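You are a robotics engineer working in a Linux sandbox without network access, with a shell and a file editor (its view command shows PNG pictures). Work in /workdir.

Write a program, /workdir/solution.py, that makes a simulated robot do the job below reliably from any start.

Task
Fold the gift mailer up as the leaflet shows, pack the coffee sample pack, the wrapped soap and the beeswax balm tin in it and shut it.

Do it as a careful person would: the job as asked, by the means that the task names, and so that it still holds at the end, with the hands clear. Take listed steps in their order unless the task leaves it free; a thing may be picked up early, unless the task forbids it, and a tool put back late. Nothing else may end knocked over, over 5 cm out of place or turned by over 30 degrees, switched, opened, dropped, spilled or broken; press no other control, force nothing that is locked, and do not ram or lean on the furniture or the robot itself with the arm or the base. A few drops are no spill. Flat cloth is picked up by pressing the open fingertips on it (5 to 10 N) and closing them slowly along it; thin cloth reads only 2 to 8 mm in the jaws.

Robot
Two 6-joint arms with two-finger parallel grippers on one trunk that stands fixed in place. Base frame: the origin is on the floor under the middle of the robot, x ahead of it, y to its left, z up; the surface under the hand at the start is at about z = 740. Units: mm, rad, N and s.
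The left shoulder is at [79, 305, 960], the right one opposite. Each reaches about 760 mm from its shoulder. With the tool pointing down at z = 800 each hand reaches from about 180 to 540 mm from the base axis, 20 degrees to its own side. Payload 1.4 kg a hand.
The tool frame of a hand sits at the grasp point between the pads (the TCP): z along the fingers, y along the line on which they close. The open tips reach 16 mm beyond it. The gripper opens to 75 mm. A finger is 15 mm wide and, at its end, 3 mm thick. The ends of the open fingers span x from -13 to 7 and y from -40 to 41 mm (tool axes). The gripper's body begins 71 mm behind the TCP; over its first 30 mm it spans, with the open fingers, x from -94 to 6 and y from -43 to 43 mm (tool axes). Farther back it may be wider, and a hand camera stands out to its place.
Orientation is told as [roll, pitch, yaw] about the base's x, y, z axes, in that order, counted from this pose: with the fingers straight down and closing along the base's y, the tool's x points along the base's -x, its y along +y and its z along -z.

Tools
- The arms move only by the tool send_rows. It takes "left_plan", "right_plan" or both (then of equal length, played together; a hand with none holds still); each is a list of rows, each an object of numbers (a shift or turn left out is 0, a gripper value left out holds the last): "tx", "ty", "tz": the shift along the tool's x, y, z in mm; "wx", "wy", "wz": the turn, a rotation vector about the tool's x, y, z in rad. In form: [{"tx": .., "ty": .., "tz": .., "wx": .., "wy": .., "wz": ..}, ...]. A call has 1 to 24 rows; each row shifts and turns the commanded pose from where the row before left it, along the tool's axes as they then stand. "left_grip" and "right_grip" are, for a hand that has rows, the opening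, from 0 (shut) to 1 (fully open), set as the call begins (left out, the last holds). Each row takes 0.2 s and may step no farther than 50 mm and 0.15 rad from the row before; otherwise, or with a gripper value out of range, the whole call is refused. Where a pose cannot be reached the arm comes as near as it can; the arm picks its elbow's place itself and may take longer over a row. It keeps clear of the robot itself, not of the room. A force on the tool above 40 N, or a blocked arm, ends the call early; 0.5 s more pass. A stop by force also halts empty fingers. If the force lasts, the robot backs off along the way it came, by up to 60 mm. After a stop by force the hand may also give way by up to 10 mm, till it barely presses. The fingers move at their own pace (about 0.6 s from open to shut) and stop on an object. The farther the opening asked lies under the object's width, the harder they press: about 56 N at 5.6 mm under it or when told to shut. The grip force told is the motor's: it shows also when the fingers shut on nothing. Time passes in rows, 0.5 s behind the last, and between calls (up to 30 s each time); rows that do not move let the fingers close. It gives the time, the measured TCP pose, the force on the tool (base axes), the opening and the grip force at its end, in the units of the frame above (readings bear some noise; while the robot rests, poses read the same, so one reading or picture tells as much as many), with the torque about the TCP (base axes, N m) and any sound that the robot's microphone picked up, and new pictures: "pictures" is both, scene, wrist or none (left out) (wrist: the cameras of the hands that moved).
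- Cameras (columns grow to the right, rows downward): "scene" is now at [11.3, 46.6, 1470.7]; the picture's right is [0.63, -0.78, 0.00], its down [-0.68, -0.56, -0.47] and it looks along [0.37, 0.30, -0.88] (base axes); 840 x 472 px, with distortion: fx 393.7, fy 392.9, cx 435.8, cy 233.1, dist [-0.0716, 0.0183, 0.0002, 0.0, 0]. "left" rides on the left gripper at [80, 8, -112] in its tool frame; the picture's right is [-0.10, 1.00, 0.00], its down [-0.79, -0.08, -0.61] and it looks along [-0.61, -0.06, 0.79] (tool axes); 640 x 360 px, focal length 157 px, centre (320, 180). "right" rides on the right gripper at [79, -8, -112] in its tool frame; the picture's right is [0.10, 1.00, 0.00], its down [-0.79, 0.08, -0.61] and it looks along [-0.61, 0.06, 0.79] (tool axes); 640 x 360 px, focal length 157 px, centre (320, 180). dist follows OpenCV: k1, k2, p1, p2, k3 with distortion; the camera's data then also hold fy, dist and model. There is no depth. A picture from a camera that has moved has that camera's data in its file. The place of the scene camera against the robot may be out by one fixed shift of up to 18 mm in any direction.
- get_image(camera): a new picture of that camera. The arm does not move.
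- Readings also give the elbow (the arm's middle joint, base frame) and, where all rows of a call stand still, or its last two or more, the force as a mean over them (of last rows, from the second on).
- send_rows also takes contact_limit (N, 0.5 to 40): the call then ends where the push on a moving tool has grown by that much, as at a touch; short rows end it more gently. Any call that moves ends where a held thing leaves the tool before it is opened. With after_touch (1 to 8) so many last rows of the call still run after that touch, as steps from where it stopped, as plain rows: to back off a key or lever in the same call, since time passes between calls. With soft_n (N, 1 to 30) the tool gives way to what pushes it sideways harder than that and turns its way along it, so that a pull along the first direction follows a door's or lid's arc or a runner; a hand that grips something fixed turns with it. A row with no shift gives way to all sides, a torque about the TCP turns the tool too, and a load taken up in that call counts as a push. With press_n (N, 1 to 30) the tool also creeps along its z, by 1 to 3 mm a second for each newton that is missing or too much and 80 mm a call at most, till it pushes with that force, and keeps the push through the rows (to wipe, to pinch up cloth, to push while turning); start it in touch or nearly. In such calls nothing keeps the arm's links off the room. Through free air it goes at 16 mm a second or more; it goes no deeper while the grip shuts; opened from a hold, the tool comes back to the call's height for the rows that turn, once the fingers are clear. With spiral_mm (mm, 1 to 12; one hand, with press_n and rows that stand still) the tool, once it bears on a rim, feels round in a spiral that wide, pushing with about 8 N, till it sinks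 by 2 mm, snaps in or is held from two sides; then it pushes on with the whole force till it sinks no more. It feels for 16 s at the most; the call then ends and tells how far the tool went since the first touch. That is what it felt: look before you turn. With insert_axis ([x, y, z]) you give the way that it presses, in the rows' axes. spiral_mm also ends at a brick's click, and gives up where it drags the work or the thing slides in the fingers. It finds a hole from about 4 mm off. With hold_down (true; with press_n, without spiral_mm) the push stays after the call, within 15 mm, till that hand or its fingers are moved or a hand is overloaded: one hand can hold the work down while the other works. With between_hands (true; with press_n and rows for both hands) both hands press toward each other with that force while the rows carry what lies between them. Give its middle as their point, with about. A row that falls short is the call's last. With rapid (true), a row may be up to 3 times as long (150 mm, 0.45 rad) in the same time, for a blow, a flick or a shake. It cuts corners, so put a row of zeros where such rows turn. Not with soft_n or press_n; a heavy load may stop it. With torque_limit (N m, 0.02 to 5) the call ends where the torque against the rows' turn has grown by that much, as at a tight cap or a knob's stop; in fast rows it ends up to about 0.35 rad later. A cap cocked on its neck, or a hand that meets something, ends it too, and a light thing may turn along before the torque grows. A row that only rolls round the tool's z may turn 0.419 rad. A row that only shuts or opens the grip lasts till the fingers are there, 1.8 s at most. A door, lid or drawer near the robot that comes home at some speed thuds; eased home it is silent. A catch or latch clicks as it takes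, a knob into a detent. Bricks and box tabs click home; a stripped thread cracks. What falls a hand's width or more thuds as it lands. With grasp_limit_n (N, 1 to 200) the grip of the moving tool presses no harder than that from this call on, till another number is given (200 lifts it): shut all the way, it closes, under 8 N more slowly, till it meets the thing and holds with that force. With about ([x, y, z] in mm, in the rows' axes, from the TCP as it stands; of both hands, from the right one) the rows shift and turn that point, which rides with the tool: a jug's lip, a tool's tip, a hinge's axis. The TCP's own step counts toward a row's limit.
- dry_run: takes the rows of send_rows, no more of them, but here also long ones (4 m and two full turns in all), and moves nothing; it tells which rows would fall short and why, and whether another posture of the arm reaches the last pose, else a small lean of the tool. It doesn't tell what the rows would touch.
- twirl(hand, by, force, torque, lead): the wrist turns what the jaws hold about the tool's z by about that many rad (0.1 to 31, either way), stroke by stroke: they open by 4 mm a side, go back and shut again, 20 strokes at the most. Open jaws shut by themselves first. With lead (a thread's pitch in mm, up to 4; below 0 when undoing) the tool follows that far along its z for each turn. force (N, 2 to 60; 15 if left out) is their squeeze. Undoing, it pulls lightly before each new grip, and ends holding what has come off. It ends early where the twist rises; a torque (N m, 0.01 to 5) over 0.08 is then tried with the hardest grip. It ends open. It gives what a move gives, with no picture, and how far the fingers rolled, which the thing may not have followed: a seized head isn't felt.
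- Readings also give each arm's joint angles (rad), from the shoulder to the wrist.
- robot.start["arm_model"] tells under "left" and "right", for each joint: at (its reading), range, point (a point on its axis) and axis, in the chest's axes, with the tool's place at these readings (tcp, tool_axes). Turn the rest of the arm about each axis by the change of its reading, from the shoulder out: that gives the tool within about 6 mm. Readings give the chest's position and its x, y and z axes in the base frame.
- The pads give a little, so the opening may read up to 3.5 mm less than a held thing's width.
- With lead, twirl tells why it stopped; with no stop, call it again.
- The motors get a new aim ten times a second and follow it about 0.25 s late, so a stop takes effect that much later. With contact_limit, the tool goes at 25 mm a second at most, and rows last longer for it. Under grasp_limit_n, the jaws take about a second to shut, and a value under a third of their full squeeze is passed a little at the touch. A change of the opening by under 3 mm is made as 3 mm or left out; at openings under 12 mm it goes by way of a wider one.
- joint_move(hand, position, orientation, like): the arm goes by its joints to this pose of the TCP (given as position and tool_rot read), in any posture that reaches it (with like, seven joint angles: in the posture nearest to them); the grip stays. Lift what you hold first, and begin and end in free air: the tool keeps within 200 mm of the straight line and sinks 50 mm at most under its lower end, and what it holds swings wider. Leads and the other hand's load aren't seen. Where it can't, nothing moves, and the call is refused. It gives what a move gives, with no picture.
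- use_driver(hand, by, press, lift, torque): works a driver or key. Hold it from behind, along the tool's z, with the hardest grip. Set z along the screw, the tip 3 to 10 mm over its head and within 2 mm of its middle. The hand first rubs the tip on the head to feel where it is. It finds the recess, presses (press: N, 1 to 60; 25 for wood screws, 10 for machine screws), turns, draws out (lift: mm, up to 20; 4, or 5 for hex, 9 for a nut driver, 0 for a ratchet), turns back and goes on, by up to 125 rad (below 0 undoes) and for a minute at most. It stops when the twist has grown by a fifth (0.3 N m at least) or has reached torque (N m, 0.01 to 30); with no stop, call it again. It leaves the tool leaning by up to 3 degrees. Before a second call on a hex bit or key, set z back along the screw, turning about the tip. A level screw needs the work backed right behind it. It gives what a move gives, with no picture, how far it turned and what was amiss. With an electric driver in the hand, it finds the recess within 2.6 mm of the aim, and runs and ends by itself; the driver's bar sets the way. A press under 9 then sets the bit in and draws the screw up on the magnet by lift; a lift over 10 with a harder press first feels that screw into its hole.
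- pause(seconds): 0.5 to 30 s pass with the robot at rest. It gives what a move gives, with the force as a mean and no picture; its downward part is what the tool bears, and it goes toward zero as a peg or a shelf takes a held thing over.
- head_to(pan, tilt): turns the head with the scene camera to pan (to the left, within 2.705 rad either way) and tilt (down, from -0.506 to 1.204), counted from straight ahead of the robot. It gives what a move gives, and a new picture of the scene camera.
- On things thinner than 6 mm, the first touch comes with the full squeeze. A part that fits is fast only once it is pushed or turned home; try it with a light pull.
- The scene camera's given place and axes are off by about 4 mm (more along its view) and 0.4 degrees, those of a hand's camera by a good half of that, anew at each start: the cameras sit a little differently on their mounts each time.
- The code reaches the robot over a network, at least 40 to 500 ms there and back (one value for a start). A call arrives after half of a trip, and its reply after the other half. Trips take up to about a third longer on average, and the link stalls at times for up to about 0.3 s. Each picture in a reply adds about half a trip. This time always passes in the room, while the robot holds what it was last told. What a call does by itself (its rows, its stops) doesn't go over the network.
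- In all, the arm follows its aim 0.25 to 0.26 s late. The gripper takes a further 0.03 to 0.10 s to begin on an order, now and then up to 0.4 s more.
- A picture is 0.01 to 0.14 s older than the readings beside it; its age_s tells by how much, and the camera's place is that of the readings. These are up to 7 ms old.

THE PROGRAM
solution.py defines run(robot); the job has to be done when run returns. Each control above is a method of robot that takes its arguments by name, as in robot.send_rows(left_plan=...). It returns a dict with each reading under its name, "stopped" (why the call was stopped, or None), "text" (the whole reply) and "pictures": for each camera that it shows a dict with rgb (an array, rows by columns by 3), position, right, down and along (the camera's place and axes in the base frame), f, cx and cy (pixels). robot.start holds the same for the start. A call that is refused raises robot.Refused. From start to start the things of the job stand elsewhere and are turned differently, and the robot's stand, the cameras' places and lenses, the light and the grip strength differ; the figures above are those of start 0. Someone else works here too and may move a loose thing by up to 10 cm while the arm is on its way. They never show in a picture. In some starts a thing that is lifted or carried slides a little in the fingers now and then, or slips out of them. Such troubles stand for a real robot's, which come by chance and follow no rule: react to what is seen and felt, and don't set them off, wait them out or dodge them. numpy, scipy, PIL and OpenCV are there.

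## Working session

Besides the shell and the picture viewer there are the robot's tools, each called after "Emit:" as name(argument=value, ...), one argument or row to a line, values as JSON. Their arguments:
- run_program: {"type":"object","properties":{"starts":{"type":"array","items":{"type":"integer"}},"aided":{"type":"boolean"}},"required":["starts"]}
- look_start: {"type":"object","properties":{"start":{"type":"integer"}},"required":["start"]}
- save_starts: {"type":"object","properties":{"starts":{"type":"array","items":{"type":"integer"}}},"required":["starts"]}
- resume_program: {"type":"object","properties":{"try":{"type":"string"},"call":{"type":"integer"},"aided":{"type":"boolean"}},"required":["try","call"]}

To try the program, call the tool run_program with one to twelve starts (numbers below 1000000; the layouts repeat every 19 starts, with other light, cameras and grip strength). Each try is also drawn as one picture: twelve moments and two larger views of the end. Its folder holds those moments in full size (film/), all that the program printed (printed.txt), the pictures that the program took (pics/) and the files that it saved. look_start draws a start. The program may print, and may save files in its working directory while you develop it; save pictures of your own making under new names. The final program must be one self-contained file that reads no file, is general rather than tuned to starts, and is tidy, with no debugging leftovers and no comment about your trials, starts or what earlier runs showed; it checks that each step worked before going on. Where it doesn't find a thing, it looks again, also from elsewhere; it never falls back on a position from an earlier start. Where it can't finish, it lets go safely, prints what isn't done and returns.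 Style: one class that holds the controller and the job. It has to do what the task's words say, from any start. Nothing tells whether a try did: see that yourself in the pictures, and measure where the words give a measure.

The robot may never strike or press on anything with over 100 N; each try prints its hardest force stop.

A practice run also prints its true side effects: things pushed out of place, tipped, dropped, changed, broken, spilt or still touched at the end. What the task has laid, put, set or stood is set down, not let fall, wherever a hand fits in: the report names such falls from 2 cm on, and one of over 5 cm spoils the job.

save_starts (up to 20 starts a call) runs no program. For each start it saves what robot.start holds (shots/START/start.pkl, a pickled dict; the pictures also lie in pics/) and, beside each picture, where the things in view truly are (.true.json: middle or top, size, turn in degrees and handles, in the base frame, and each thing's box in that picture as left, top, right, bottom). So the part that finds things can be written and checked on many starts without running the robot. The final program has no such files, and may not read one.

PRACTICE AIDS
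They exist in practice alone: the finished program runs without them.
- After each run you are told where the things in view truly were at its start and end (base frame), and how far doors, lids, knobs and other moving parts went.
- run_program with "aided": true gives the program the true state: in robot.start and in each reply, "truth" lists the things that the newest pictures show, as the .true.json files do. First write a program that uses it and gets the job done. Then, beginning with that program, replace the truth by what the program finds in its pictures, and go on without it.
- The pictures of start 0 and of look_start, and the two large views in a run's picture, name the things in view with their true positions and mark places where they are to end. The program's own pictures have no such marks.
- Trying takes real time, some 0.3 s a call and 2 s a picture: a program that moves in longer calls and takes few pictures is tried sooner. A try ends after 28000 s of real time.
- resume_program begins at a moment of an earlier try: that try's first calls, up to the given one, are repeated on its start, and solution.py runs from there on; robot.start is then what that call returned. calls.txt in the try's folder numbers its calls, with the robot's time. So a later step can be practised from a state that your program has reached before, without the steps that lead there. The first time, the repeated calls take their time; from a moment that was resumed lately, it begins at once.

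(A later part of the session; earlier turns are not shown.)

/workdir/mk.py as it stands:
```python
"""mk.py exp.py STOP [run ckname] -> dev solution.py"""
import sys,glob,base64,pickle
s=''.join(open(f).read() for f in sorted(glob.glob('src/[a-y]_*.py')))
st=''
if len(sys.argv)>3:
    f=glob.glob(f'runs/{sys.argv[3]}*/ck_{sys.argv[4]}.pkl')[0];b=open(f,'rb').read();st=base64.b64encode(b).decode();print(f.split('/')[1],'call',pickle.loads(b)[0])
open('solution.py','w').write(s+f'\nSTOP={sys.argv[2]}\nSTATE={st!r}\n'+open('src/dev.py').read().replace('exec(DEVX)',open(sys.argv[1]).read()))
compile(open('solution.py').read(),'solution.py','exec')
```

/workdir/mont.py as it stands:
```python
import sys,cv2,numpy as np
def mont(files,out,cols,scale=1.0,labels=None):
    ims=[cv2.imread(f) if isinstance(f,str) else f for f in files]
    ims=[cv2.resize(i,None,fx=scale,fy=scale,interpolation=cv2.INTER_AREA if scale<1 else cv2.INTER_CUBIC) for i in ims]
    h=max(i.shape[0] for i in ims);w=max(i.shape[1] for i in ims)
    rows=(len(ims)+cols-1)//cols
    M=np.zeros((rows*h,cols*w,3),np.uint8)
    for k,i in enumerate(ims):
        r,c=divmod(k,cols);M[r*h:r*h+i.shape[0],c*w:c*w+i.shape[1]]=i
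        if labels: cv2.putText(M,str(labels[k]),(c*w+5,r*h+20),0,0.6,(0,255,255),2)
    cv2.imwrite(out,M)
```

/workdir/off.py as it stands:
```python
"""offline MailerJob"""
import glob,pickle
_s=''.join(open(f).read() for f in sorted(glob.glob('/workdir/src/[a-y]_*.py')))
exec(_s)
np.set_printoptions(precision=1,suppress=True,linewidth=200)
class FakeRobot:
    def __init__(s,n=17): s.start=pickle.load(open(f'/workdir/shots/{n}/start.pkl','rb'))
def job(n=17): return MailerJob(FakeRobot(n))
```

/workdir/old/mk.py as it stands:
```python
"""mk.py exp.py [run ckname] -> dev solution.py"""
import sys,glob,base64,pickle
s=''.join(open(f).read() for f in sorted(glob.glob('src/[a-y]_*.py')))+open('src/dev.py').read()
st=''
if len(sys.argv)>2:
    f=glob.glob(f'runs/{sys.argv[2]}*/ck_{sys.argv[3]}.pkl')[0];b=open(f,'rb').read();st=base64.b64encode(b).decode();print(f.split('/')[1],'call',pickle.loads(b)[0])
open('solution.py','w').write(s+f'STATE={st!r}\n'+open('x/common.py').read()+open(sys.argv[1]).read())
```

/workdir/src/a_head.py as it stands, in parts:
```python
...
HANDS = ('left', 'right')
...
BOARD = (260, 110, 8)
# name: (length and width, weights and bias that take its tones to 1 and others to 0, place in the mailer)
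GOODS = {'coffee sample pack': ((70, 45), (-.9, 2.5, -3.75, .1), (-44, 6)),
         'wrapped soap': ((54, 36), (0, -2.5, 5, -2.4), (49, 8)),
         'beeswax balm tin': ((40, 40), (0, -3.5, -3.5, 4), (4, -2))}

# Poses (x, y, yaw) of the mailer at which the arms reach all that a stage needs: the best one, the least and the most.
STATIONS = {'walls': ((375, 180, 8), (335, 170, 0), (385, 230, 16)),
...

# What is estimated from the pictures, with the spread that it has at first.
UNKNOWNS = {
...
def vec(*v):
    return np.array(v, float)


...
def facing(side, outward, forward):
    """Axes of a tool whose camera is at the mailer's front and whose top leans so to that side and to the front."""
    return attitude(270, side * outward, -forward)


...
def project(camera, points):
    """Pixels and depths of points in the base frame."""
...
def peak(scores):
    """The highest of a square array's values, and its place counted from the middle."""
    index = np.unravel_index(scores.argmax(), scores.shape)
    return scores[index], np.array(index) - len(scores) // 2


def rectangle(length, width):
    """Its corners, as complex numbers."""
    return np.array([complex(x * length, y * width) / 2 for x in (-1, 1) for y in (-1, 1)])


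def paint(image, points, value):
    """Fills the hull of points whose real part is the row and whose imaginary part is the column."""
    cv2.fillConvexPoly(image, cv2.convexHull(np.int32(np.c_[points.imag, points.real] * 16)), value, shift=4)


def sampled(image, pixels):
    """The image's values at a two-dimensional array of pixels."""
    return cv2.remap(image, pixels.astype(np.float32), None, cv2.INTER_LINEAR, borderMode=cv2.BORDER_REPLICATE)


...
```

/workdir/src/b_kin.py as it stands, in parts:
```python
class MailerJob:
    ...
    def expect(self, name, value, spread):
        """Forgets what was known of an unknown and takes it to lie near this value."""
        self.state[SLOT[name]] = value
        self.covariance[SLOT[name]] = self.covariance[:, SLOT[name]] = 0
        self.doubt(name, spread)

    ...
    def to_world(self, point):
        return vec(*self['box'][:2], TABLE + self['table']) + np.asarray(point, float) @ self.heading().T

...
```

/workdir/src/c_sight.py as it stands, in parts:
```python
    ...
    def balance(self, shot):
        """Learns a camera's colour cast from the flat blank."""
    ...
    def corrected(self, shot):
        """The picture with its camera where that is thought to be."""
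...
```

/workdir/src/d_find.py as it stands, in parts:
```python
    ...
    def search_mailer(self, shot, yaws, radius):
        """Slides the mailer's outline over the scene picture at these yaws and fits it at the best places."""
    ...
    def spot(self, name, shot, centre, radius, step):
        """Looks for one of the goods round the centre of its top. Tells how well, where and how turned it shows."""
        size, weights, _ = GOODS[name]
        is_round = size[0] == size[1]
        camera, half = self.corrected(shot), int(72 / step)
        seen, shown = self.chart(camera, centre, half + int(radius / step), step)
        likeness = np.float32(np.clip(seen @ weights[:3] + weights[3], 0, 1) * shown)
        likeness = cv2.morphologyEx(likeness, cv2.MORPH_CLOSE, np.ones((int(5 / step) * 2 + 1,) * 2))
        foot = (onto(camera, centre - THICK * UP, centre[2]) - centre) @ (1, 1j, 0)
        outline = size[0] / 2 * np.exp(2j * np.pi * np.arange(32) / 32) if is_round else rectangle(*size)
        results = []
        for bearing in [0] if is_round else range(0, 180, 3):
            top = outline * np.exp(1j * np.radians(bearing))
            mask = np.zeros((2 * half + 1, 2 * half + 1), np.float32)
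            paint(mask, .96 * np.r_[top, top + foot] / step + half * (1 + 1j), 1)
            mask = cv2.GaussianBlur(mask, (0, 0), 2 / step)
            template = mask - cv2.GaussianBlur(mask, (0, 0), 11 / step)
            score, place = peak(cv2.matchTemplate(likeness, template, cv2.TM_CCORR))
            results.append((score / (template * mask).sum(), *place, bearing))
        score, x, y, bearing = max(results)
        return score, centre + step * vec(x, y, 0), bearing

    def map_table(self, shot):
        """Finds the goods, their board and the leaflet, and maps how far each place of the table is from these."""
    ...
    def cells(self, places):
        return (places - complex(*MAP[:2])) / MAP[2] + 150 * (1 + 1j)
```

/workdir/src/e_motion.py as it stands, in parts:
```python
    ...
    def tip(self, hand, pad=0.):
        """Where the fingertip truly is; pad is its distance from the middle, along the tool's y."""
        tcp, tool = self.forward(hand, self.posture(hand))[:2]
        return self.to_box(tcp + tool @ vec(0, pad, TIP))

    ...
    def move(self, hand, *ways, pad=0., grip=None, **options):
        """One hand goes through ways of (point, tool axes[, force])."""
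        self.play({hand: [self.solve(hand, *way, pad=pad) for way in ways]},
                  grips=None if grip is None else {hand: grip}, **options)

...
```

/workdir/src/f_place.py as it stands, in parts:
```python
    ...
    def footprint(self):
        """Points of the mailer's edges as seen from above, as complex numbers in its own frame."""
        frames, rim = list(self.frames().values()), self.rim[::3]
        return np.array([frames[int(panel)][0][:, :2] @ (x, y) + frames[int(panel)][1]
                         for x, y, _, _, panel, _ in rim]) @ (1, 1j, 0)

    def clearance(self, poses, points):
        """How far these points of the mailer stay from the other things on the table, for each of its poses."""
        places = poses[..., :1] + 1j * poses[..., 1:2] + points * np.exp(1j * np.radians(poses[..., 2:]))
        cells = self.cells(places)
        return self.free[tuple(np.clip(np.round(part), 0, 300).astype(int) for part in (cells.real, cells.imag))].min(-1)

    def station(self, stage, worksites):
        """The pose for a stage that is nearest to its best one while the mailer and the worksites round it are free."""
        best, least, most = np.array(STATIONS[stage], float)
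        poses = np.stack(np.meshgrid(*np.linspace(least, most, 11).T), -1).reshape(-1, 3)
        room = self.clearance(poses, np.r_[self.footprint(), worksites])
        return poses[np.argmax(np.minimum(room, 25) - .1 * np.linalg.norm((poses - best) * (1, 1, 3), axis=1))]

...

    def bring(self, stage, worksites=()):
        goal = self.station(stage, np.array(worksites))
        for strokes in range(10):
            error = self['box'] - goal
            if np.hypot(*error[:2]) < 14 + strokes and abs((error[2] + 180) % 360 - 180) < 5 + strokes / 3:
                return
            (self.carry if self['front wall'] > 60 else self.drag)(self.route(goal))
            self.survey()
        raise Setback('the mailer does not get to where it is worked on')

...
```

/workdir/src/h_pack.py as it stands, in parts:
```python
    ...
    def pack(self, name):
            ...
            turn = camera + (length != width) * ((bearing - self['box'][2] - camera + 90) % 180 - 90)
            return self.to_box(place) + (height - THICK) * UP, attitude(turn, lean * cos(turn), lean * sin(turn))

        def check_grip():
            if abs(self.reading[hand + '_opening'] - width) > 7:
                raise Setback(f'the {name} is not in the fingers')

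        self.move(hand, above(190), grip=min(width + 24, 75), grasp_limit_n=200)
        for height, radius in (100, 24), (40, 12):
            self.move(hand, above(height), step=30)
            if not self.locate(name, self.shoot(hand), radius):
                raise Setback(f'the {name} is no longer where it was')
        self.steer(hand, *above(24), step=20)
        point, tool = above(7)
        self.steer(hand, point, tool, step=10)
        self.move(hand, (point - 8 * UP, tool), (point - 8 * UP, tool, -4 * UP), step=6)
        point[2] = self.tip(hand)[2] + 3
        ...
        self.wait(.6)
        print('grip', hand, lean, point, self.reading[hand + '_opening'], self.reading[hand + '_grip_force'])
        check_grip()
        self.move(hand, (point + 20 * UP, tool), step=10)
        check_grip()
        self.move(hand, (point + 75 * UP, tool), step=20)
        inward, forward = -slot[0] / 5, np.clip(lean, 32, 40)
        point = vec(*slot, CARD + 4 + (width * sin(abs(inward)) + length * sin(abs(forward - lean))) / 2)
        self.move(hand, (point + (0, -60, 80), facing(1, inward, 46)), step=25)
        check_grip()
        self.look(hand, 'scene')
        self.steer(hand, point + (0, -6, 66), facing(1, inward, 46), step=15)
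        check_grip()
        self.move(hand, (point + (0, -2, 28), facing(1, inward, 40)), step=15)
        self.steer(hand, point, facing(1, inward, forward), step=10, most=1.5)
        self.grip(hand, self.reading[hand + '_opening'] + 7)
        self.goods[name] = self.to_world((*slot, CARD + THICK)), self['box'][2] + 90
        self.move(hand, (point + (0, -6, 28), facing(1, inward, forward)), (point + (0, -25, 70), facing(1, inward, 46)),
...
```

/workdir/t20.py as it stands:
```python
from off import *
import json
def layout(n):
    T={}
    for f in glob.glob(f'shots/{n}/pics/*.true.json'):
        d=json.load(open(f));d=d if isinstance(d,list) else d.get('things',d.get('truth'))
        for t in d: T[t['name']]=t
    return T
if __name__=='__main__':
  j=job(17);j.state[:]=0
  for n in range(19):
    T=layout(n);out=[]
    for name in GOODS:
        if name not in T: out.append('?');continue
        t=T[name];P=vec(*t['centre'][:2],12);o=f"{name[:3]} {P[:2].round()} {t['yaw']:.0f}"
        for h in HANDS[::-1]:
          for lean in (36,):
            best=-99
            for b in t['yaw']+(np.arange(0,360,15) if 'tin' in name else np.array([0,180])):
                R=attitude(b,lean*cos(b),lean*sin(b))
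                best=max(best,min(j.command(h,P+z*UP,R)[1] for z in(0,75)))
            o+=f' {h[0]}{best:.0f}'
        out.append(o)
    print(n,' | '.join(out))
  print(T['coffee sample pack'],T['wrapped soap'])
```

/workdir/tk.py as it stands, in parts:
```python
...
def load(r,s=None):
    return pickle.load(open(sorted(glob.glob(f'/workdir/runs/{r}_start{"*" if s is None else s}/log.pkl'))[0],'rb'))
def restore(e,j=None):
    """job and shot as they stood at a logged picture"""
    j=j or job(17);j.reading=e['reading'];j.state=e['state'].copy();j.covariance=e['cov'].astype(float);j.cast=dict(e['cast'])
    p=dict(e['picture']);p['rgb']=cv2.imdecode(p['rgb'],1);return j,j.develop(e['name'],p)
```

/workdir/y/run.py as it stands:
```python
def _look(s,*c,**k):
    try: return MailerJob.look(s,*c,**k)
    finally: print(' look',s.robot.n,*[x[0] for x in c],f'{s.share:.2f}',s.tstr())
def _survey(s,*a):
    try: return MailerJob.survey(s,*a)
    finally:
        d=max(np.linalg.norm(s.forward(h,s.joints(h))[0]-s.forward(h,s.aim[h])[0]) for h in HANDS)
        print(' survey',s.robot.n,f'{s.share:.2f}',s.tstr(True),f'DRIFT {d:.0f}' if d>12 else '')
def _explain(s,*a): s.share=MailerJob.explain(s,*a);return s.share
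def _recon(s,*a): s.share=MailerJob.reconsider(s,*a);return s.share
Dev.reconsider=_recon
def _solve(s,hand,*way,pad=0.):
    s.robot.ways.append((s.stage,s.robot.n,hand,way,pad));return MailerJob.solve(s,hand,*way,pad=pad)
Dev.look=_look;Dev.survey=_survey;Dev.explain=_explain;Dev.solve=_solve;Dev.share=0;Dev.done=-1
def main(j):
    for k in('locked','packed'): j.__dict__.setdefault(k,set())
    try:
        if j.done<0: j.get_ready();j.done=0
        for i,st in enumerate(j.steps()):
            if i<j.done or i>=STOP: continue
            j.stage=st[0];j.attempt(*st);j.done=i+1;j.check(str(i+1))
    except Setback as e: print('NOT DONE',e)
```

```bash
cd /workdir && cat t17.py | head -30; python - <<'E'
from t20 import *
T=layout(0)
for k,t in T.items():
    if 'gift mailer ' not in k: print(k,t['centre'],t.get('size'),t.get('yaw'))
E
```

```text
from tk import *
ims=[]
for s in range(12):
    L=load('080',s);j,sh=restore(L[0]);j.state=L[1]['state'].copy() if len(L)>2 else j.state
    if s==5: j.search_mailer(sh,np.arange(-180,180,4),300)
    j.balance(sh);j.map_table(sh);t0=time.time()
    G=vec(*MAP[:2],740)+(np.arange(-150,151)*4)[:,None,None]*X+(np.arange(-150,151)*4)[:,None]*Y
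    im=cv2.remap(sh['rgb'][...,::-1].copy(),np.float32(project(j.corrected(sh),G)[0]),None,1);im[np.abs(j.free)<5]=(0,0,255)
    g=j.station('walls',np.array([]));pts=j.footprint();o=[]
    for k in range(6):
        route=j.route(g)
        if k==0:
            for p in route[::2]:
                c=j.cells(complex(*p[:2])+pts*np.exp(1j*np.radians(p[2])));im[c.real.astype(int),c.imag.astype(int)]=(0,255,0)
            o.append(f'goal {g} clear {j.clearance(route,pts)[[0,-1]]} min {j.clearance(route,pts).min():.0f}')
        for most in (65,40,20):
            run=np.cumsum(np.linalg.norm(np.diff(route,axis=0)*(.25,.25,1),axis=1));poses=route[:2+np.searchsorted(run,run[-1]/np.ceil(run[-1]/most)-.01)]
            sp=j.drag_points(poses[np.linspace(0,len(poses)-1,4).astype(int)])
            if sp: break
        o.append(f"{most} {poses[-1].round()}"+('' if sp else 'NONE'));j.state[:3]=poses[-1]
        if len(poses)==41: break
    print(s,*o,round(time.time()-t0,1));ims.append(im[::-1,::-1][60:270].copy())
mont(ims,'v/a.png',4,1.2,list(range(19)))
gift mailer [357.0, 313.0, 741.0] [176.0, 98.0, 3.0] 51.0
coffee sample pack [448.0, -82.0, 756.0] [45.0, 70.0, 17.0] -168.0
wrapped soap [430.0, 3.0, 756.0] [54.0, 36.0, 17.0] -168.0
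beeswax balm tin [414.0, 74.0, 756.0] [40.0, 40.0, 17.0] -168.0
```

```bash
cd /workdir && python - <<'E'
def sub(f,a,b):
    s=open(f).read();assert s.count(a)==1,(f,a,s.count(a));open(f,'w').write(s.replace(a,b))
s=open('src/a_head.py').read();i=s.index('# Poses (x, y, yaw) of the mailer');k=s.index('# What is estimated')
open('src/a_head.py','w').write(s[:i]+'''# Poses (x, y, yaw) of the mailer at which the arms reach all that a stage needs: the best one, the least and the most;
# and places round the mailer, as x + iy, where the fingers come down to the table in that stage.
STATIONS = {'walls': ((375, 180, 7), (345, 150, 1), (395, 270, 11), (30 - 125j,)),
            'sides': ((405, 205, -84), (380, 175, -92), (425, 265, -80), (-225, 225)),
            'packing': ((408, 105, -81), (395, 70, -86), (425, 170, -74), (-30 - 60j, 30 - 60j))}

'''+s[k:])
sub('src/f_place.py','def station(self, stage, worksites):','def station(self, stage):')
sub('src/f_place.py',"best, least, most = np.array(STATIONS[stage], float)\n        poses = np.stack(np.meshgrid(*np.linspace(least, most, 11).T), -1)","best, least, most, worksites = STATIONS[stage]\n        poses = np.stack(np.meshgrid(*np.linspace(least, most, 11).T), -1)")
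sub('src/f_place.py',"def bring(self, stage, worksites=()):\n        goal = self.station(stage, np.array(worksites))","def bring(self, stage):\n        goal = self.station(stage)")
sub('src/f_place.py',"np.minimum(room, 25) - .1 *","np.minimum(room, 16) - .15 *")
E
cat > t24.py <<'E'
from t20 import *
def setup(n):
    j=job(n);T=layout(n);row=np.array([complex(*T[g]['centre'][:2]) for g in GOODS]);d=(row[2]-row[0])/abs(row[2]-row[0])
    taken=np.zeros((301,301),np.uint8);paint(taken,j.cells((row[0]+row[2])/2+d*rectangle(BOARD[0]+8,BOARD[1])),1)
    i,o=(cv2.distanceTransform(p,cv2.DIST_L2,5) for p in(taken,1-taken));j.free=4*(o-i);return j
for n in range(19):
    j=setup(n);o=[]
    for st,ang in (('walls',{}),('sides',{'front wall':85,'back wall':76,'tuck flap':25}),('packing',{f'{s} {k}':v for s in HANDS for k,v in(('outer wall',90),('wall top',85),('inner wall',95),('front ear',90),('back ear',90),)})):
        for k,v in ang.items(): j.expect(k,v,1)
        g=j.station(st);o.append(f"{g.round()} {j.clearance(g,j.footprint()):.0f}/{j.clearance(g,np.array(STATIONS[st][3])):.0f}")
    print(n,*o,sep=' | ')
E
python t24.py
```

```text
0 | [375. 270.   7.] 36/16 | [398. 220. -86.] -51/-42 | [410. 110. -81.] -55/4
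1 | [375. 174.   7.] 127/104 | [407. 202. -84.] 52/30 | [407. 100. -81.] 32/120
2 | [375. 174.   7.] 124/112 | [407. 202. -84.] 56/40 | [407. 100. -81.] 60/116
3 | [375. 174.   7.] 132/113 | [407. 202. -84.] 60/41 | [407. 100. -81.] 34/138
4 | [375. 174.   7.] 84/86 | [407. 202. -84.] 26/64 | [407. 100. -81.] 20/76
5 | [375. 174.   7.] 252/236 | [407. 202. -84.] 184/162 | [407. 100. -81.] 171/246
6 | [375. 174.   7.] 168/144 | [407. 202. -84.] 93/72 | [407. 100. -81.] 80/163
7 | [375. 174.   7.] 96/74 | [402. 202. -84.] 22/20 | [407. 100. -81.] 26/125
8 | [375. 174.   7.] 141/131 | [407. 202. -84.] 75/60 | [407. 100. -81.] 76/133
9 | [375. 174.   7.] 126/152 | [407. 202. -84.] 92/93 | [407. 100. -81.] 87/130
10 | [375. 174.   7.] 100/81 | [407. 211. -84.] 35/16 | [401. 110. -80.] 16/117
11 | [375. 174.   7.] 70/85 | [407. 202. -84.] 23/22 | [398. 130. -81.] 17/165
12 | [375. 174.   7.] 225/232 | [407. 202. -84.] 174/162 | [407. 100. -81.] 174/227
13 | [375. 174.   7.] 296/280 | [407. 202. -84.] 228/208 | [407. 100. -81.] 220/292
14 | [375. 174.   7.] 136/175 | [407. 202. -84.] 114/119 | [407. 100. -81.] 108/149
15 | [375. 174.   7.] 204/180 | [407. 202. -84.] 128/106 | [407. 100. -81.] 112/196
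16 | [375. 174.   7.] 224/204 | [407. 202. -84.] 155/132 | [407. 100. -81.] 138/219
17 | [375. 174.   7.] 148/126 | [407. 202. -84.] 73/52 | [407. 100. -81.] 59/144
18 | [375. 210.   7.] 17/46 | [416. 265. -80.] 17/30 | [416. 170. -79.] 17/54
```

```bash
cd /workdir
python mk.py y/run.py 14 082_start5 6
```

```text
082_start5 call 219
```

Emit:
resume_program(
  try="082_start5",
  call=219,
  aided=true,
)

```text
start 5: the program ran to its end; ended at 780 s after 199 calls; force stops 0; side effects: none; picture: runs/083_start5/film.png
truly, at the start (base frame, mm): gift mailer middle [506.0, 123.0, 741.0], turned -73.0 degrees; coffee sample pack middle [518.0, -233.0, 756.0], turned -87.0 degrees; gift mailer inside top [509.0, 124.0, 743.0], turned -73.0 degrees; wrapped soap middle [431.0, -237.0, 756.0], turned -87.0 degrees; beeswax balm tin middle [358.0, -241.0, 756.0], turned -87.0 degrees; goods board middle [443.0, -237.0, 744.0], turned -87.0 degrees; gift mailer front wall middle [433.0, 101.0, 741.0], turned to 0.0 degrees (shut 90.0, open 0.0); gift mailer left front ear middle [404.0, 203.0, 741.0], turned to -0.0 degrees (shut 90.0, open 0.0); gift mailer right front ear middle [465.0, 0.0, 741.0], turned to -0.0 degrees (shut 90.0, open 0.0); gift mailer left outer wall middle [473.0, 233.0, 741.0], turned to -0.0 degrees (shut 90.0, open 0.0); gift mailer right outer wall middle [538.0, 13.0, 741.0], turned to -0.0 degrees (shut 90.0, open 0.0); gift mailer right inner wall middle [555.0, -44.0, 741.0], turned to 0.0 degrees (shut 90.0, open 0.0); gift mailer left wall top middle [464.0, 262.0, 741.0], turned to -0.0 degrees (shut 90.0, open 0.0); gift mailer right wall top middle [547.0, -16.0, 741.0], turned to -0.0 degrees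 (shut 90.0, open 0.0); gift mailer left inner wall middle [456.0, 289.0, 741.0], turned to -0.0 degrees (shut 90.0, open 0.0); gift mailer back wall middle [578.0, 145.0, 741.0], turned to -0.0 degrees (shut 90.0, open 0.0)
truly, at the end (base frame, mm): gift mailer middle [399.0, 104.0, 741.0], turned -80.0 degrees; coffee sample pack middle [387.0, 146.0, 751.0], turned -75.0 degrees; gift mailer inside top [403.0, 105.0, 743.0], turned -80.0 degrees; wrapped soap middle [415.0, 57.0, 751.0], turned -173.0 degrees; beeswax balm tin middle [358.0, -241.0, 756.0], turned -87.0 degrees; gift mailer left lid wing middle [429.0, 207.0, 842.0], turned to -0.2 degrees (shut 90.0, open 0.0); goods board middle [443.0, -237.0, 744.0], turned -87.0 degrees; gift mailer left wall top middle [383.0, 188.0, 795.0], turned to 81.3 degrees (shut 90.0, open 0.0)
truly, parts that move: gift mailer front wall turns from 90 (shut) to 0 (open) degrees: 0 at the start, 0 to 90.4 on the way, 90.4 at the end; gift mailer left front ear turns from 90 (shut) to 0 (open) degrees: -0 at the start, -1.4 to 142.2 on the way, 89.4 at the end; gift mailer right front ear turns from 90 (shut) to 0 (open) degrees: -0 at the start, -0 to 89.9 on the way, 89.4 at the end; gift mailer left outer wall turns from 90 (shut) to 0 (open) degrees: -0 at the start, -0 to 90.5 on the way, 89.5 at the end; gift mailer right outer wall turns from 90 (shut) to 0 (open) degrees: -0 at the start, -0 to 90.4 on the way, 89.5 at the end; gift mailer right inner wall turns from 90 (shut) to 0 (open) degrees: 0 at the start, 0 to 106.7 on the way, 96.4 at the end; gift mailer left wall top turns from 90 (shut) to 0 (open) degrees: -0 at the start, -0 to 91 on the way, 81.3 at the end; gift mailer right wall top turns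 from 90 (shut) to 0 (open) degrees: -0 at the start, -0 to 98.9 on the way, 82.8 at the end
7.7 -0.6 -0.1] low=90 lwt=81 liw=98
 look 327 l 1.00 box [397. 126. -75.] err [ 7.4 -1.  -0.4] 
 survey 337 0.98 box [399. 104. -80.] err [ 7.3 -0.9 -0.5] fw=90 bw=90 tf=25 lwt=81 row=90 rwt=83 riw=96 
locate wrapped soap scene 0.95 [343.8 -27.9  25. ] 170.23441181612728
locate wrapped soap right 0.98 [343.6 -28.9  25. ] 173.23441181612728
locate wrapped soap right 0.87 [342.3 -30.7  25. ] 173.23441181612728
grip right 36 [342.3 -30.7   9.3] 35.4 26.7
 look 359 r s 0.97 box [399. 104. -80.] err [ 6.8 -1.  -0.5] 
 survey 368 0.98 box [399. 104. -80.] err [ 7.3 -0.8 -0.4] fw=90 bw=90 tf=25 lwt=81 row=90 rwt=83 riw=96 
locate wrapped soap scene 0.98 [51.4  9.1 19.7] 92.16894233411318
== checkpoint 9 370 box [399. 104. -80.] err [ 6.8 -0.9 -0.2] lwt=81
locate beeswax balm tin scene 0.75 [ 331.2 -101.3   25. ] 80.16894233411318
locate beeswax balm tin right 0.5 [ 336.8 -104.3   25. ] 80.16894233411318
Trying again to pack the beeswax balm tin: the beeswax balm tin is no longer where it was.
 survey 380 0.98 box [399. 104. -80.] err [ 7.3 -0.8 -0.4] fw=90 bw=90 tf=25 lwt=81 row=90 rwt=83 riw=96 
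locate beeswax balm tin scene 0.75 [ 331.2 -101.2   25. ] 80.18004625925755
locate beeswax balm tin scene 0.75 [ 331.2 -101.2   25. ] 80.18004625925755
locate beeswax balm tin right 0.49 [ 338.8 -104.6   25. ] 80.18004625925755
Trying again to pack the beeswax balm tin: the beeswax balm tin is no longer where it was.
 survey 392 0.98 box [399. 104. -80.] err [ 7.3 -0.8 -0.4] fw=90 bw=90 tf=25 lwt=81 row=90 rwt=83 riw=96 
locate beeswax balm tin scene 0.75 [ 331.2 -101.2   25. ] 80.1821754183483
locate beeswax balm tin scene 0.75 [ 331.2 -101.2   25. ] 80.1821754183483
locate beeswax balm tin right 0.49 [ 336.8 -104.2   25. ] 80.1821754183483
Trying again to pack the beeswax balm tin: the beeswax balm tin is no longer where it was.
 survey 404 0.98 box [399. 104. -80.] err [ 7.3 -0.8 -0.4] fw=90 bw=90 tf=25 lwt=81 row=90 rwt=83 riw=96 
locate beeswax balm tin scene 0.75 [ 331.3 -101.2   25. ] 80.17572570170182
locate beeswax balm tin scene 0.75 [ 333.2 -101.6   25. ] 80.17572570170182
locate beeswax balm tin right 0.49 [ 336.8 -104.2   25. ] 80.17572570170182
Trying again to pack the beeswax balm tin: the beeswax balm tin is no longer where it was.
 survey 416 0.98 box [399. 104. -80.] err [ 7.2 -0.8 -0.4] fw=90 bw=90 tf=25 lwt=81 row=90 rwt=83 riw=96 
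locate beeswax balm tin scene 0.75 [ 331.2 -101.2   25. ] 80.17323945407011
NOT DONE could not pack the beeswax balm tin
```

```bash
cd /workdir && head -32 runs/083_start5/printed.txt | cut -c1-170; cat > t25.py <<'E'
from tk import *
import sys
def like(name,sh):
    w=GOODS[name][1];return np.clip(sh['tones']@np.array(w[:3])+w[3],0,1)
L=load('083',5);ims=[]
for e in [x for x in L if 368<x['n']<378]:
    j,sh=restore(e);im=sh['rgb'][...,::-1].copy();p=project(j.corrected(sh),vec(365,-243,760))[0].astype(int)
    print(e['n'],e['name'],p,j.cast)
    c=lambda a:cv2.resize(a[max(p[1]-45,0):p[1]+45,p[0]-60:p[0]+60],None,fx=4,fy=4,interpolation=cv2.INTER_CUBIC)
    ims+=[c(im),c(np.uint8(np.dstack([like('beeswax balm tin',sh)]*3)*255))]
mont(ims[-4:],'v/a.png',2)
E
python t25.py
```

```text
 look 222 l 0.99 box [403. 217. -84.] err [ 9.4 -0.9 -0.6] 
 survey 232 0.99 box [393. 204. -83.] err [ 9.2 -0.4 -0.5] tf=25 low=90 lwt=81 liw=98 rfe=77 
 look 234 l 0.97 box [393. 204. -83.] err [10.5 -0.5 -0.9] 
 look 242 r 0.99 box [393. 205. -83.] err [10.5 -0.5 -1. ] 
 look 250 r 0.99 box [396. 207. -83.] err [ 7.1  0.2 -0.9] rwt=5(-0) riw=4(0)
!! 264 ['heard: click']
lock [86.   2.4  3.2] 9.5 1.7
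 survey 275 0.99 box [394. 206. -83.] err [ 7.7 -0.1 -0.4] tf=25 low=90 lwt=81 liw=98 row=90 rwt=83 riw=96 
== checkpoint 7 275 box [394. 206. -83.] err [ 7.7 -0.1 -0.4] tf=25 low=90 lwt=81 liw=98 row=90 rwt=83 riw=96
 look 278 l 0.99 box [394. 206. -83.] err [ 7.5 -0.9 -0.2] 
 survey 288 0.98 box [398. 102. -81.] err [ 7.4 -1.5 -0.4] fw=90 bw=90 tf=25 lwt=81 row=90 rwt=83 riw=96 
locate coffee sample pack scene 0.91 [351.3  62.3  25. ] 80.89634713109083
locate coffee sample pack right 0.88 [350.6  64.5  25. ] 83.89634713109083
locate coffee sample pack right 0.78 [350.9  66.4  25. ] 86.89634713109083
grip right 36 [349.8  65.6  10.2] 43.5 26.1
 look 313 r s 0.98 box [399. 125. -74.] err [ 6.1 -0.3 -0.6] 
 survey 322 0.98 box [397. 126. -75.] err [ 7.7 -0.8 -0.4] fw=90 bw=90 tf=25 lwt=81 row=90 rwt=83 riw=96 
locate coffee sample pack scene 0.62 [-45.9   4.1  19.7] 180.109269808872
== checkpoint 8 324 box [397. 126. -75.] err [ 7.7 -0.6 -0.1] low=90 lwt=81 liw=98
 look 327 l 1.00 box [397. 126. -75.] err [ 7.4 -1.  -0.4] 
 survey 337 0.98 box [399. 104. -80.] err [ 7.3 -0.9 -0.5] fw=90 bw=90 tf=25 lwt=81 row=90 rwt=83 riw=96 
locate wrapped soap scene 0.95 [343.8 -27.9  25. ] 170.23441181612728
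locate wrapped soap right 0.98 [343.6 -28.9  25. ] 173.23441181612728
locate wrapped soap right 0.87 [342.3 -30.7  25. ] 173.23441181612728
grip right 36 [342.3 -30.7   9.3] 35.4 26.7
 look 359 r s 0.97 box [399. 104. -80.] err [ 6.8 -1.  -0.5] 
 survey 368 0.98 box [399. 104. -80.] err [ 7.3 -0.8 -0.4] fw=90 bw=90 tf=25 lwt=81 row=90 rwt=83 riw=96 
locate wrapped soap scene 0.98 [51.4  9.1 19.7] 92.16894233411318
== checkpoint 9 370 box [399. 104. -80.] err [ 6.8 -0.9 -0.2] lwt=81
locate beeswax balm tin scene 0.75 [ 331.2 -101.3   25. ] 80.16894233411318
locate beeswax balm tin right 0.5 [ 336.8 -104.3   25. ] 80.16894233411318
Trying again to pack the beeswax balm tin: the beeswax balm tin is no longer where it was.
370 scene [587 288] {'scene': array([ 5.2, -0.1, -0.1], dtype=float32), 'left': array([ 5.2, -0.2, -0.2], dtype=float32), 'right': array([ 5. , -0.1, -0.1], dtype=float32)}
372 scene [587 288] {'scene': array([ 5.2, -0.1, -0.1], dtype=float32), 'left': array([ 5.2, -0.2, -0.2], dtype=float32), 'right': array([ 5. , -0.1, -0.1], dtype=float32)}
375 right [319  90] {'scene': array([ 5.2, -0.1, -0.1], dtype=float32), 'left': array([ 5.2, -0.2, -0.2], dtype=float32), 'right': array([ 5. , -0.1, -0.1], dtype=float32)}
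```

View /workdir/v/a.png

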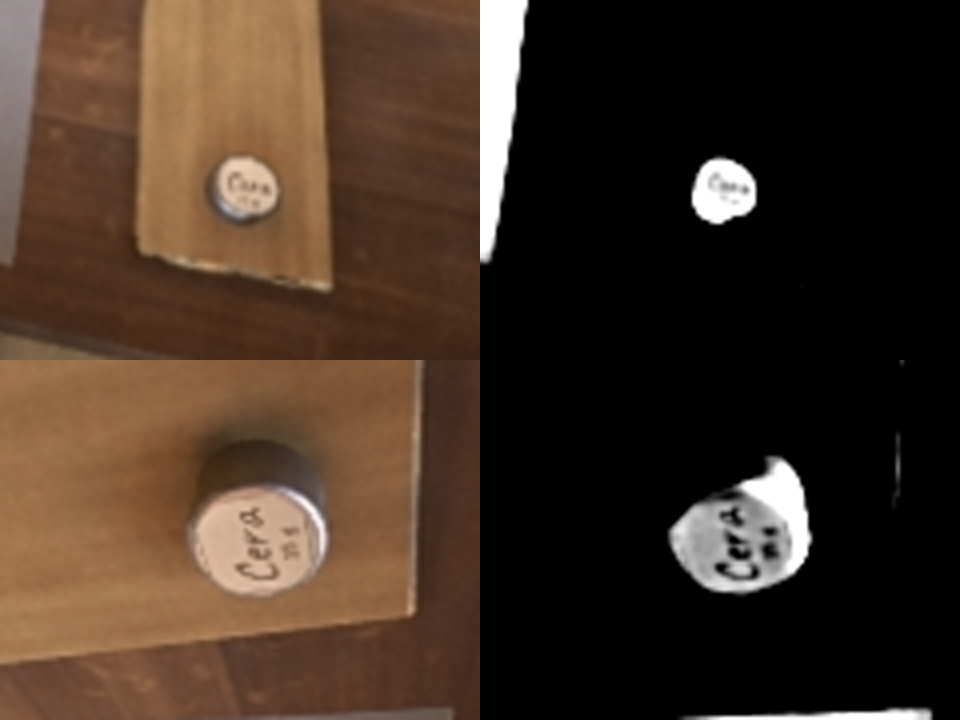

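```bash
cd /workdir && python - <<'E'
def sub(f,a,b):
    s=open(f).read();assert s.count(a)==1,(f,a,s.count(a));open(f,'w').write(s.replace(a,b))
sub('src/d_find.py','''            mask = np.zeros((2 * half + 1, 2 * half + 1), np.float32)
            paint(mask, .96 * np.r_[top, top + foot] / step + half * (1 + 1j), 1)
            mask = cv2.GaussianBlur(mask, (0, 0), 2 / step)
            template = mask - cv2.GaussianBlur(mask, (0, 0), 11 / step)
            score, place = peak(cv2.matchTemplate(likeness, template, cv2.TM_CCORR))
            results.append((score / (template * mask).sum(), *place, bearing))
''','''            face, whole = np.zeros((2, 2 * half + 1, 2 * half + 1), np.float32)
            for mask, points in (face, top), (whole, np.r_[top, top + foot]):
                paint(mask, .96 * points / step + half * (1 + 1j), 1)
                mask[:] = cv2.GaussianBlur(mask, (0, 0), 1.5 / step)
            around = cv2.GaussianBlur(whole, (0, 0), 9 / step) * (1 - whole) ** 2
            score, place = peak(cv2.matchTemplate(likeness, face / face.sum() - around / around.sum(), cv2.TM_CCORR))
            results.append((score, *place, bearing))
''')
E
cat > t26.py <<'E'
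from tk import *
np.set_printoptions(precision=2)
L=load('083',5);ims=[]
e=[x for x in L if x['n']==370][0];j,sh=restore(e);cam=j.corrected(sh)
for nm,p in (('coffee',(-45,20,20)),('coffee',(-45,-10,20)),('soap',(51,20,20)),('floor',(5,10,3)),('floor',(-15,40,3)),('lwall',(-80,10,25)),('back',(-40,47,25))):
    print(nm,sampled(sh['tones'],project(cam,j.to_world([[p]]))[0])[0,0])
p=project(cam,j.to_world((0,0,20)))[0].astype(int);c=lambda a:cv2.resize(a[p[1]-45:p[1]+45,p[0]-60:p[0]+60],None,fx=4,fy=4,interpolation=cv2.INTER_CUBIC)
ims=[c(sh['rgb'][...,::-1].copy())]+[c(np.uint8(np.dstack([np.clip(sh['tones']@np.array(w[:3])+w[3],0,1)]*3)*255)) for _,w,_ in GOODS.values()]
mont(ims,'v/a.png',2,.8)
from t20 import layout
for s in range(12):
    L=load('080',s);j,sh=restore(L[0]);j.state=L[1]['state'].copy() if len(L)>2 else j.state
    if s==5: j.search_mailer(sh,np.arange(-180,180,4),300)
    j.balance(sh);j.map_table(sh);T=layout(s);o=[]
    for g,(p,b) in j.goods.items():
        t=sampled(sh['tones'],project(j.corrected(sh),p+np.array([[(x,y,0) for x in range(-14,15,4) for y in range(-14,15,4)]]))[0])[0]
        o.append(f"{j.spot(g,sh,p,10,1.)[0]:.2f} {np.linalg.norm(p[:2]-T[g]['centre'][:2]):2.0f} {np.median(t,0)}")
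    print(s,*o,sep=' | ')
E
python t26.py
```

```text
coffee [-0.79  0.92  0.44]
coffee [-1.02  1.02  0.48]
soap [-0.39  1.59  1.88]
floor [-0.59  0.93  0.8 ]
floor [-0.91  0.66  0.56]
lwall [-1.19  1.04  0.91]
back [-0.21  0.46  0.38]
0 | 0.87 28 [0.16 1.36 1.64] | 0.93 28 [0.28 0.27 0.24] | 0.92 26 [-0.77  0.9   0.27]
1 | 0.93 14 [0.11 1.34 1.62] | 0.94 16 [0.09 0.39 0.32] | 0.92 15 [-0.74  0.87  0.24]
2 | 0.87  5 [0.12 1.39 1.69] | 0.94  8 [0.13 0.35 0.3 ] | 0.91  7 [-0.76  0.92  0.29]
3 | 0.86  4 [0.11 1.23 1.59] | 0.93  2 [0.19 0.23 0.27] | 0.91  2 [-0.75  1.04  0.37]
4 | 0.83 12 [-0.03  1.41  1.7 ] | 0.90 13 [0.1  0.31 0.34] | 0.91 11 [-0.98  0.98  0.31]
5 | 0.77 15 [-0.06  1.49  1.78] | 0.86 14 [0.01 0.44 0.39] | 0.91 14 [-0.9   1.07  0.42]
6 | 0.84 13 [0.06 1.32 1.63] | 0.93 13 [0.16 0.26 0.27] | 0.88 14 [-0.84  1.    0.35]
7 | 0.83  8 [0.14 1.37 1.68] | 0.93  7 [0.25 0.3  0.28] | 0.87  6 [-0.74  1.03  0.37]
8 | 0.83  9 [0.08 1.37 1.67] | 0.92  7 [0.17 0.33 0.3 ] | 0.93  3 [-0.78  0.94  0.3 ]
9 | 0.85  8 [0.08 1.41 1.68] | 0.92 11 [0.14 0.37 0.31] | 0.86 12 [-0.77  0.96  0.33]
10 | 0.80 25 [0.12 1.33 1.62] | 0.94 28 [0.24 0.3  0.29] | 0.94 30 [-0.78  0.99  0.36]
11 | 0.82 10 [0.05 1.43 1.76] | 0.89 14 [0.14 0.37 0.36] | 0.94 14 [-0.82  1.06  0.39]
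```

```bash
cd /workdir && python - <<'E'
def sub(f,a,b):
    s=open(f).read();assert s.count(a)==1,(f,a,s.count(a));open(f,'w').write(s.replace(a,b))
sub('src/a_head.py',"(-.9, 2.5, -3.75, .1)","(-.35, 2.5, -2.9, -.35)")
sub('src/h_pack.py',"for height, radius in (100, 24), (40, 12):","for height, radius in (100, 36), (40, 12):")
sub('src/h_pack.py',"        self.move(hand, (point + (0, -60, 80), facing(1, inward, 46)), step=25)\n",
"""        gate = [(vec(240, -45, 95), facing(1, 0, 40))] * bool(self.tip(hand)[0] > 90)
        self.move(hand, *gate, (point + (0, -30, 78), facing(1, inward, 46)), step=25)
""")
E
python mk.py y/run.py 14 083_start5 9
```

```text
083_start5 call 370
```

Emit:
resume_program(
  try="083_start5",
  call=370,
  aided=true,
)

```text
start 5: the program ran to its end; ended at 1080 s after 250 calls; force stops 0; side effects: none; picture: runs/084_start5/film.png
truly, at the start (base frame, mm): gift mailer middle [506.0, 123.0, 741.0], turned -73.0 degrees; coffee sample pack middle [518.0, -233.0, 756.0], turned -87.0 degrees; gift mailer inside top [509.0, 124.0, 743.0], turned -73.0 degrees; wrapped soap middle [431.0, -237.0, 756.0], turned -87.0 degrees; beeswax balm tin middle [358.0, -241.0, 756.0], turned -87.0 degrees; goods board middle [443.0, -237.0, 744.0], turned -87.0 degrees; gift mailer front wall middle [433.0, 101.0, 741.0], turned to 0.0 degrees (shut 90.0, open 0.0); gift mailer left front ear middle [404.0, 203.0, 741.0], turned to -0.0 degrees (shut 90.0, open 0.0); gift mailer right front ear middle [465.0, 0.0, 741.0], turned to -0.0 degrees (shut 90.0, open 0.0); gift mailer left outer wall middle [473.0, 233.0, 741.0], turned to -0.0 degrees (shut 90.0, open 0.0); gift mailer right outer wall middle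 [538.0, 13.0, 741.0], turned to -0.0 degrees (shut 90.0, open 0.0); gift mailer right inner wall middle [555.0, -44.0, 741.0], turned to 0.0 degrees (shut 90.0, open 0.0); gift mailer left wall top middle [464.0, 262.0, 741.0], turned to -0.0 degrees (shut 90.0, open 0.0); gift mailer right wall top middle [547.0, -16.0, 741.0], turned to -0.0 degrees (shut 90.0, open 0.0); gift mailer left inner wall middle [456.0, 289.0, 741.0], turned to -0.0 degrees (shut 90.0, open 0.0); gift mailer back wall middle [578.0, 145.0, 741.0], turned to -0.0 degrees (shut 90.0, open 0.0)
truly, at the end (base frame, mm): gift mailer inside top [394.0, 105.0, 743.0], turned -81.0 degrees; gift mailer right wall top middle [402.0, 20.0, 795.0], turned to 82.8 degrees (shut 90.0, open 0.0); gift mailer right lid wing middle [402.0, 28.0, 773.0], turned to 90.3 degrees (shut 90.0, open 0.0); gift mailer right outer wall middle [403.0, 17.0, 768.0], turned to 89.5 degrees (shut 90.0, open 0.0); gift mailer right inner wall middle [402.0, 24.0, 770.0], turned to 96.3 degrees (shut 90.0, open 0.0); gift mailer lid middle [390.0, 104.0, 792.0], turned to 91.4 degrees (shut 90.0, open 0.0); gift mailer front wall middle [341.0, 97.0, 768.0], turned to 89.2 degrees (shut 90.0, open 0.0); gift mailer tuck flap middle [344.0, 97.0, 767.0], turned to 88.1 degrees (shut 90.0, open 0.0); goods board middle [443.0, -237.0, 744.0], turned -87.0 degrees; gift mailer left wall top middle [377.0, 188.0, 795.0], turned to 81.5 degrees (shut 90.0, open 0.0); gift mailer left inner wall middle [378.0, 185.0, 770.0], turned to 97.7 degrees (shut 90.0, open 0.0); gift mailer left outer wall middle [376.0, 192.0, 768.0], turned to 89.5 degrees (shut 90.0, open 0.0); checked napkin middle [627.0, 621.0, 765.0],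 its own corners [[596.0, 624.0, 741.0], [656.0, 548.0, 745.0], [702.0, 624.0, 779.0], [538.0, 653.0, 742.0]], 20% lying open
truly, parts that move: gift mailer front wall turns from 90 (shut) to 0 (open) degrees: 0 at the start, 0 to 90.7 on the way, 89.2 at the end; gift mailer left front ear turns from 90 (shut) to 0 (open) degrees: -0 at the start, -0 to -0 on the way, -0 at the end; gift mailer right front ear turns from 90 (shut) to 0 (open) degrees: -0 at the start, -0 to 89.9 on the way, 89.4 at the end; gift mailer left outer wall turns from 90 (shut) to 0 (open) degrees: -0 at the start, -0 to 90.5 on the way, 89.5 at the end; gift mailer right outer wall turns from 90 (shut) to 0 (open) degrees: -0 at the start, -0 to 90.4 on the way, 89.5 at the end; gift mailer right inner wall turns from 90 (shut) to 0 (open) degrees: 0 at the start, 0 to 106.7 on the way, 96.3 at the end; gift mailer left wall top turns from 90 (shut) to 0 (open) degrees: -0 at the start, -0 to 81.5 on the way, 81.5 at the end; gift mailer right wall top turns from 90 (shut) to 0 (open) degrees: -0 at the start, -0 to 98.9 on the way, 82.8 at the end
w=90 tf=25 rfe=89 rbe=89 row=90 rwt=83 riw=96 
locate beeswax balm tin scene 0.85 [ 330.9 -103.3   25. ] 80.16731163410682
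locate beeswax balm tin scene 0.85 [ 330.7 -104.2   25. ] 80.16731163410682
locate beeswax balm tin right 0.6 [ 336.3 -107.2   25. ] 80.16731163410682
locate beeswax balm tin right 0.58 [ 340.4 -106.9   25. ] 80.16731163410682
grip right 36 [ 339.2 -107.7   10.3] 37.1 21.7
 look 437 r s 0.98 box [399. 104. -80.] err [ 6.8 -0.9 -0.5] 
 survey 446 0.98 box [399. 104. -80.] err [ 7.2 -0.9 -0.4] fw=90 bw=90 tf=25 rfe=89 rbe=89 row=90 rwt=83 riw=96 
locate beeswax balm tin scene 0.61 [ 2.9  3.9 19.7] 80.13839419344004
== checkpoint 10 448 box [399. 104. -80.] err [ 6.8 -0.9 -0.1] lwt=81
 look 450 l 0.99 box [399. 104. -80.] err [ 7.3 -1.2 -0.6] 
 look 461 r 0.99 box [393. 105. -80.] err [11.6 -2.8 -0.2] 
wing True
 survey 488 0.99 box [391. 105. -80.] err [ 7.4 -0.8 -0.1] fw=90 bw=91 tf=25 lwt=81 rlw=90(86) row=90 rwt=83 riw=96 
== checkpoint 11 488 box [391. 105. -80.] err [ 7.4 -0.8 -0.1] fw=90 bw=91 tf=25 lwt=81 rlw=90(86) row=90 rwt=83 riw=96
 look 490 l 0.99 box [391. 105. -80.] err [ 7.5 -1.3 -0.3] rlw=90(86)
 look 501 r 0.99 box [385. 105. -80.] err [12.   0.3 -0.2] rlw=90(86)
tuck True
 survey 525 0.99 box [384. 106. -80.] err [ 7.2 -1.1 -0.3] fw=90 bw=91 tf=75 rfe=89 rlw=90(86) row=90 rwt=83 riw=96 
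== checkpoint 12 525 box [384. 106. -80.] err [ 7.2 -1.1 -0.3] fw=90 bw=91 tf=75 rfe=89 rlw=90(86) row=90 rwt=83 riw=96
 look 528 l 1.00 box [384. 106. -80.] err [ 6.5 -0.8 -0.1] rlw=90(86)
 survey 539 0.99 box [394. 100. -81.] err [ 7.1 -0.9  0.1] fw=91 bw=91 tf=75 lwt=81 rlw=90(86) row=90 rwt=83 riw=96 
 look 541 r 0.98 box [394. 100. -81.] err [ 6.9 -0.7 -0.2] rlw=90(86)
 look 551 l 0.99 box [393. 101. -81.] err [ 4.6  0.6 -1.1] rlw=90(86)
wing True
 survey 577 0.99 box [390. 104. -82.] err [ 6.7 -0.9 -0.4] fw=91 bw=90 tf=71 llw=91 lwt=81 rlw=90(86) row=90 rwt=83 riw=96 
== checkpoint 13 577 box [390. 104. -82.] err [ 6.7 -0.9 -0.4] fw=91 bw=90 tf=71 llw=91 lwt=81 rlw=90(86) row=90 rwt=83 riw=96
 look 579 l 0.98 box [390. 104. -81.] err [ 5.3 -1.3 -0.9] rlw=90(86)
 look 585 r 0.99 box [390. 104. -81.] err [ 6.3  1.4 -0.8] rlw=90(86)
!! 600 ['stopped in row 1 (right hand): the held thing left the tool; the commanded pose is now the measured one']
down True
 survey 620 0.97  fw=89 l=91 tf=88 low=90 lwt=82 liw=98 rlw=90(86) row=90 rwt=83 riw=96 
== checkpoint 14 620  fw=89 l=91 tf=88 low=90 lwt=82 liw=98 rlw=90(86) row=90 rwt=83 riw=96
```

```bash
cd /workdir
head -12 runs/084_start5/printed.txt | cut -c1-150; ls runs/084_start5/film | tail -3; python - <<'E'
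import cv2
im=cv2.imread('/workdir/runs/084_start5/film.png');print(im.shape);h=im.shape[0]
cv2.imwrite('/workdir/v/a.png',cv2.resize(im[int(h*.6):],None,fx=.75,fy=.75,interpolation=cv2.INTER_AREA))
E
```

```text
locate beeswax balm tin scene 0.84 [ 330.9 -103.2   25. ] 80.16894233411318
locate beeswax balm tin right 0.6 [ 336.6 -105.3   25. ] 80.16894233411318
locate beeswax balm tin right 0.5 [ 340.2 -107.9   25. ] 80.16894233411318
Trying again to pack the beeswax balm tin: the beeswax balm tin is no longer where it was.
 survey 382 0.98 box [399. 104. -80.] err [ 7.3 -0.8 -0.4] fw=90 bw=90 tf=25 rfe=89 rbe=89 row=90 rwt=83 riw=96 
locate beeswax balm tin scene 0.85 [ 330.7 -104.2   25. ] 80.17874403957113
locate beeswax balm tin scene 0.85 [ 330.7 -104.2   25. ] 80.17874403957113
locate beeswax balm tin right 0.6 [ 338.6 -105.5   25. ] 80.17874403957113
locate beeswax balm tin right 0.51 [ 341.4 -107.    25. ] 80.17874403957113
Trying again to pack the beeswax balm tin: the beeswax balm tin is no longer where it was.
 survey 396 0.98 box [399. 104. -80.] err [ 7.3 -0.8 -0.4] fw=90 bw=90 tf=25 rfe=89 rbe=89 row=90 rwt=83 riw=96 
locate beeswax balm tin scene 0.84 [ 329.9 -103.1   25. ] 80.17549549456253
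09_923s.png
10_1009s.png
11_1080s.png
(1000, 1280, 3)
```

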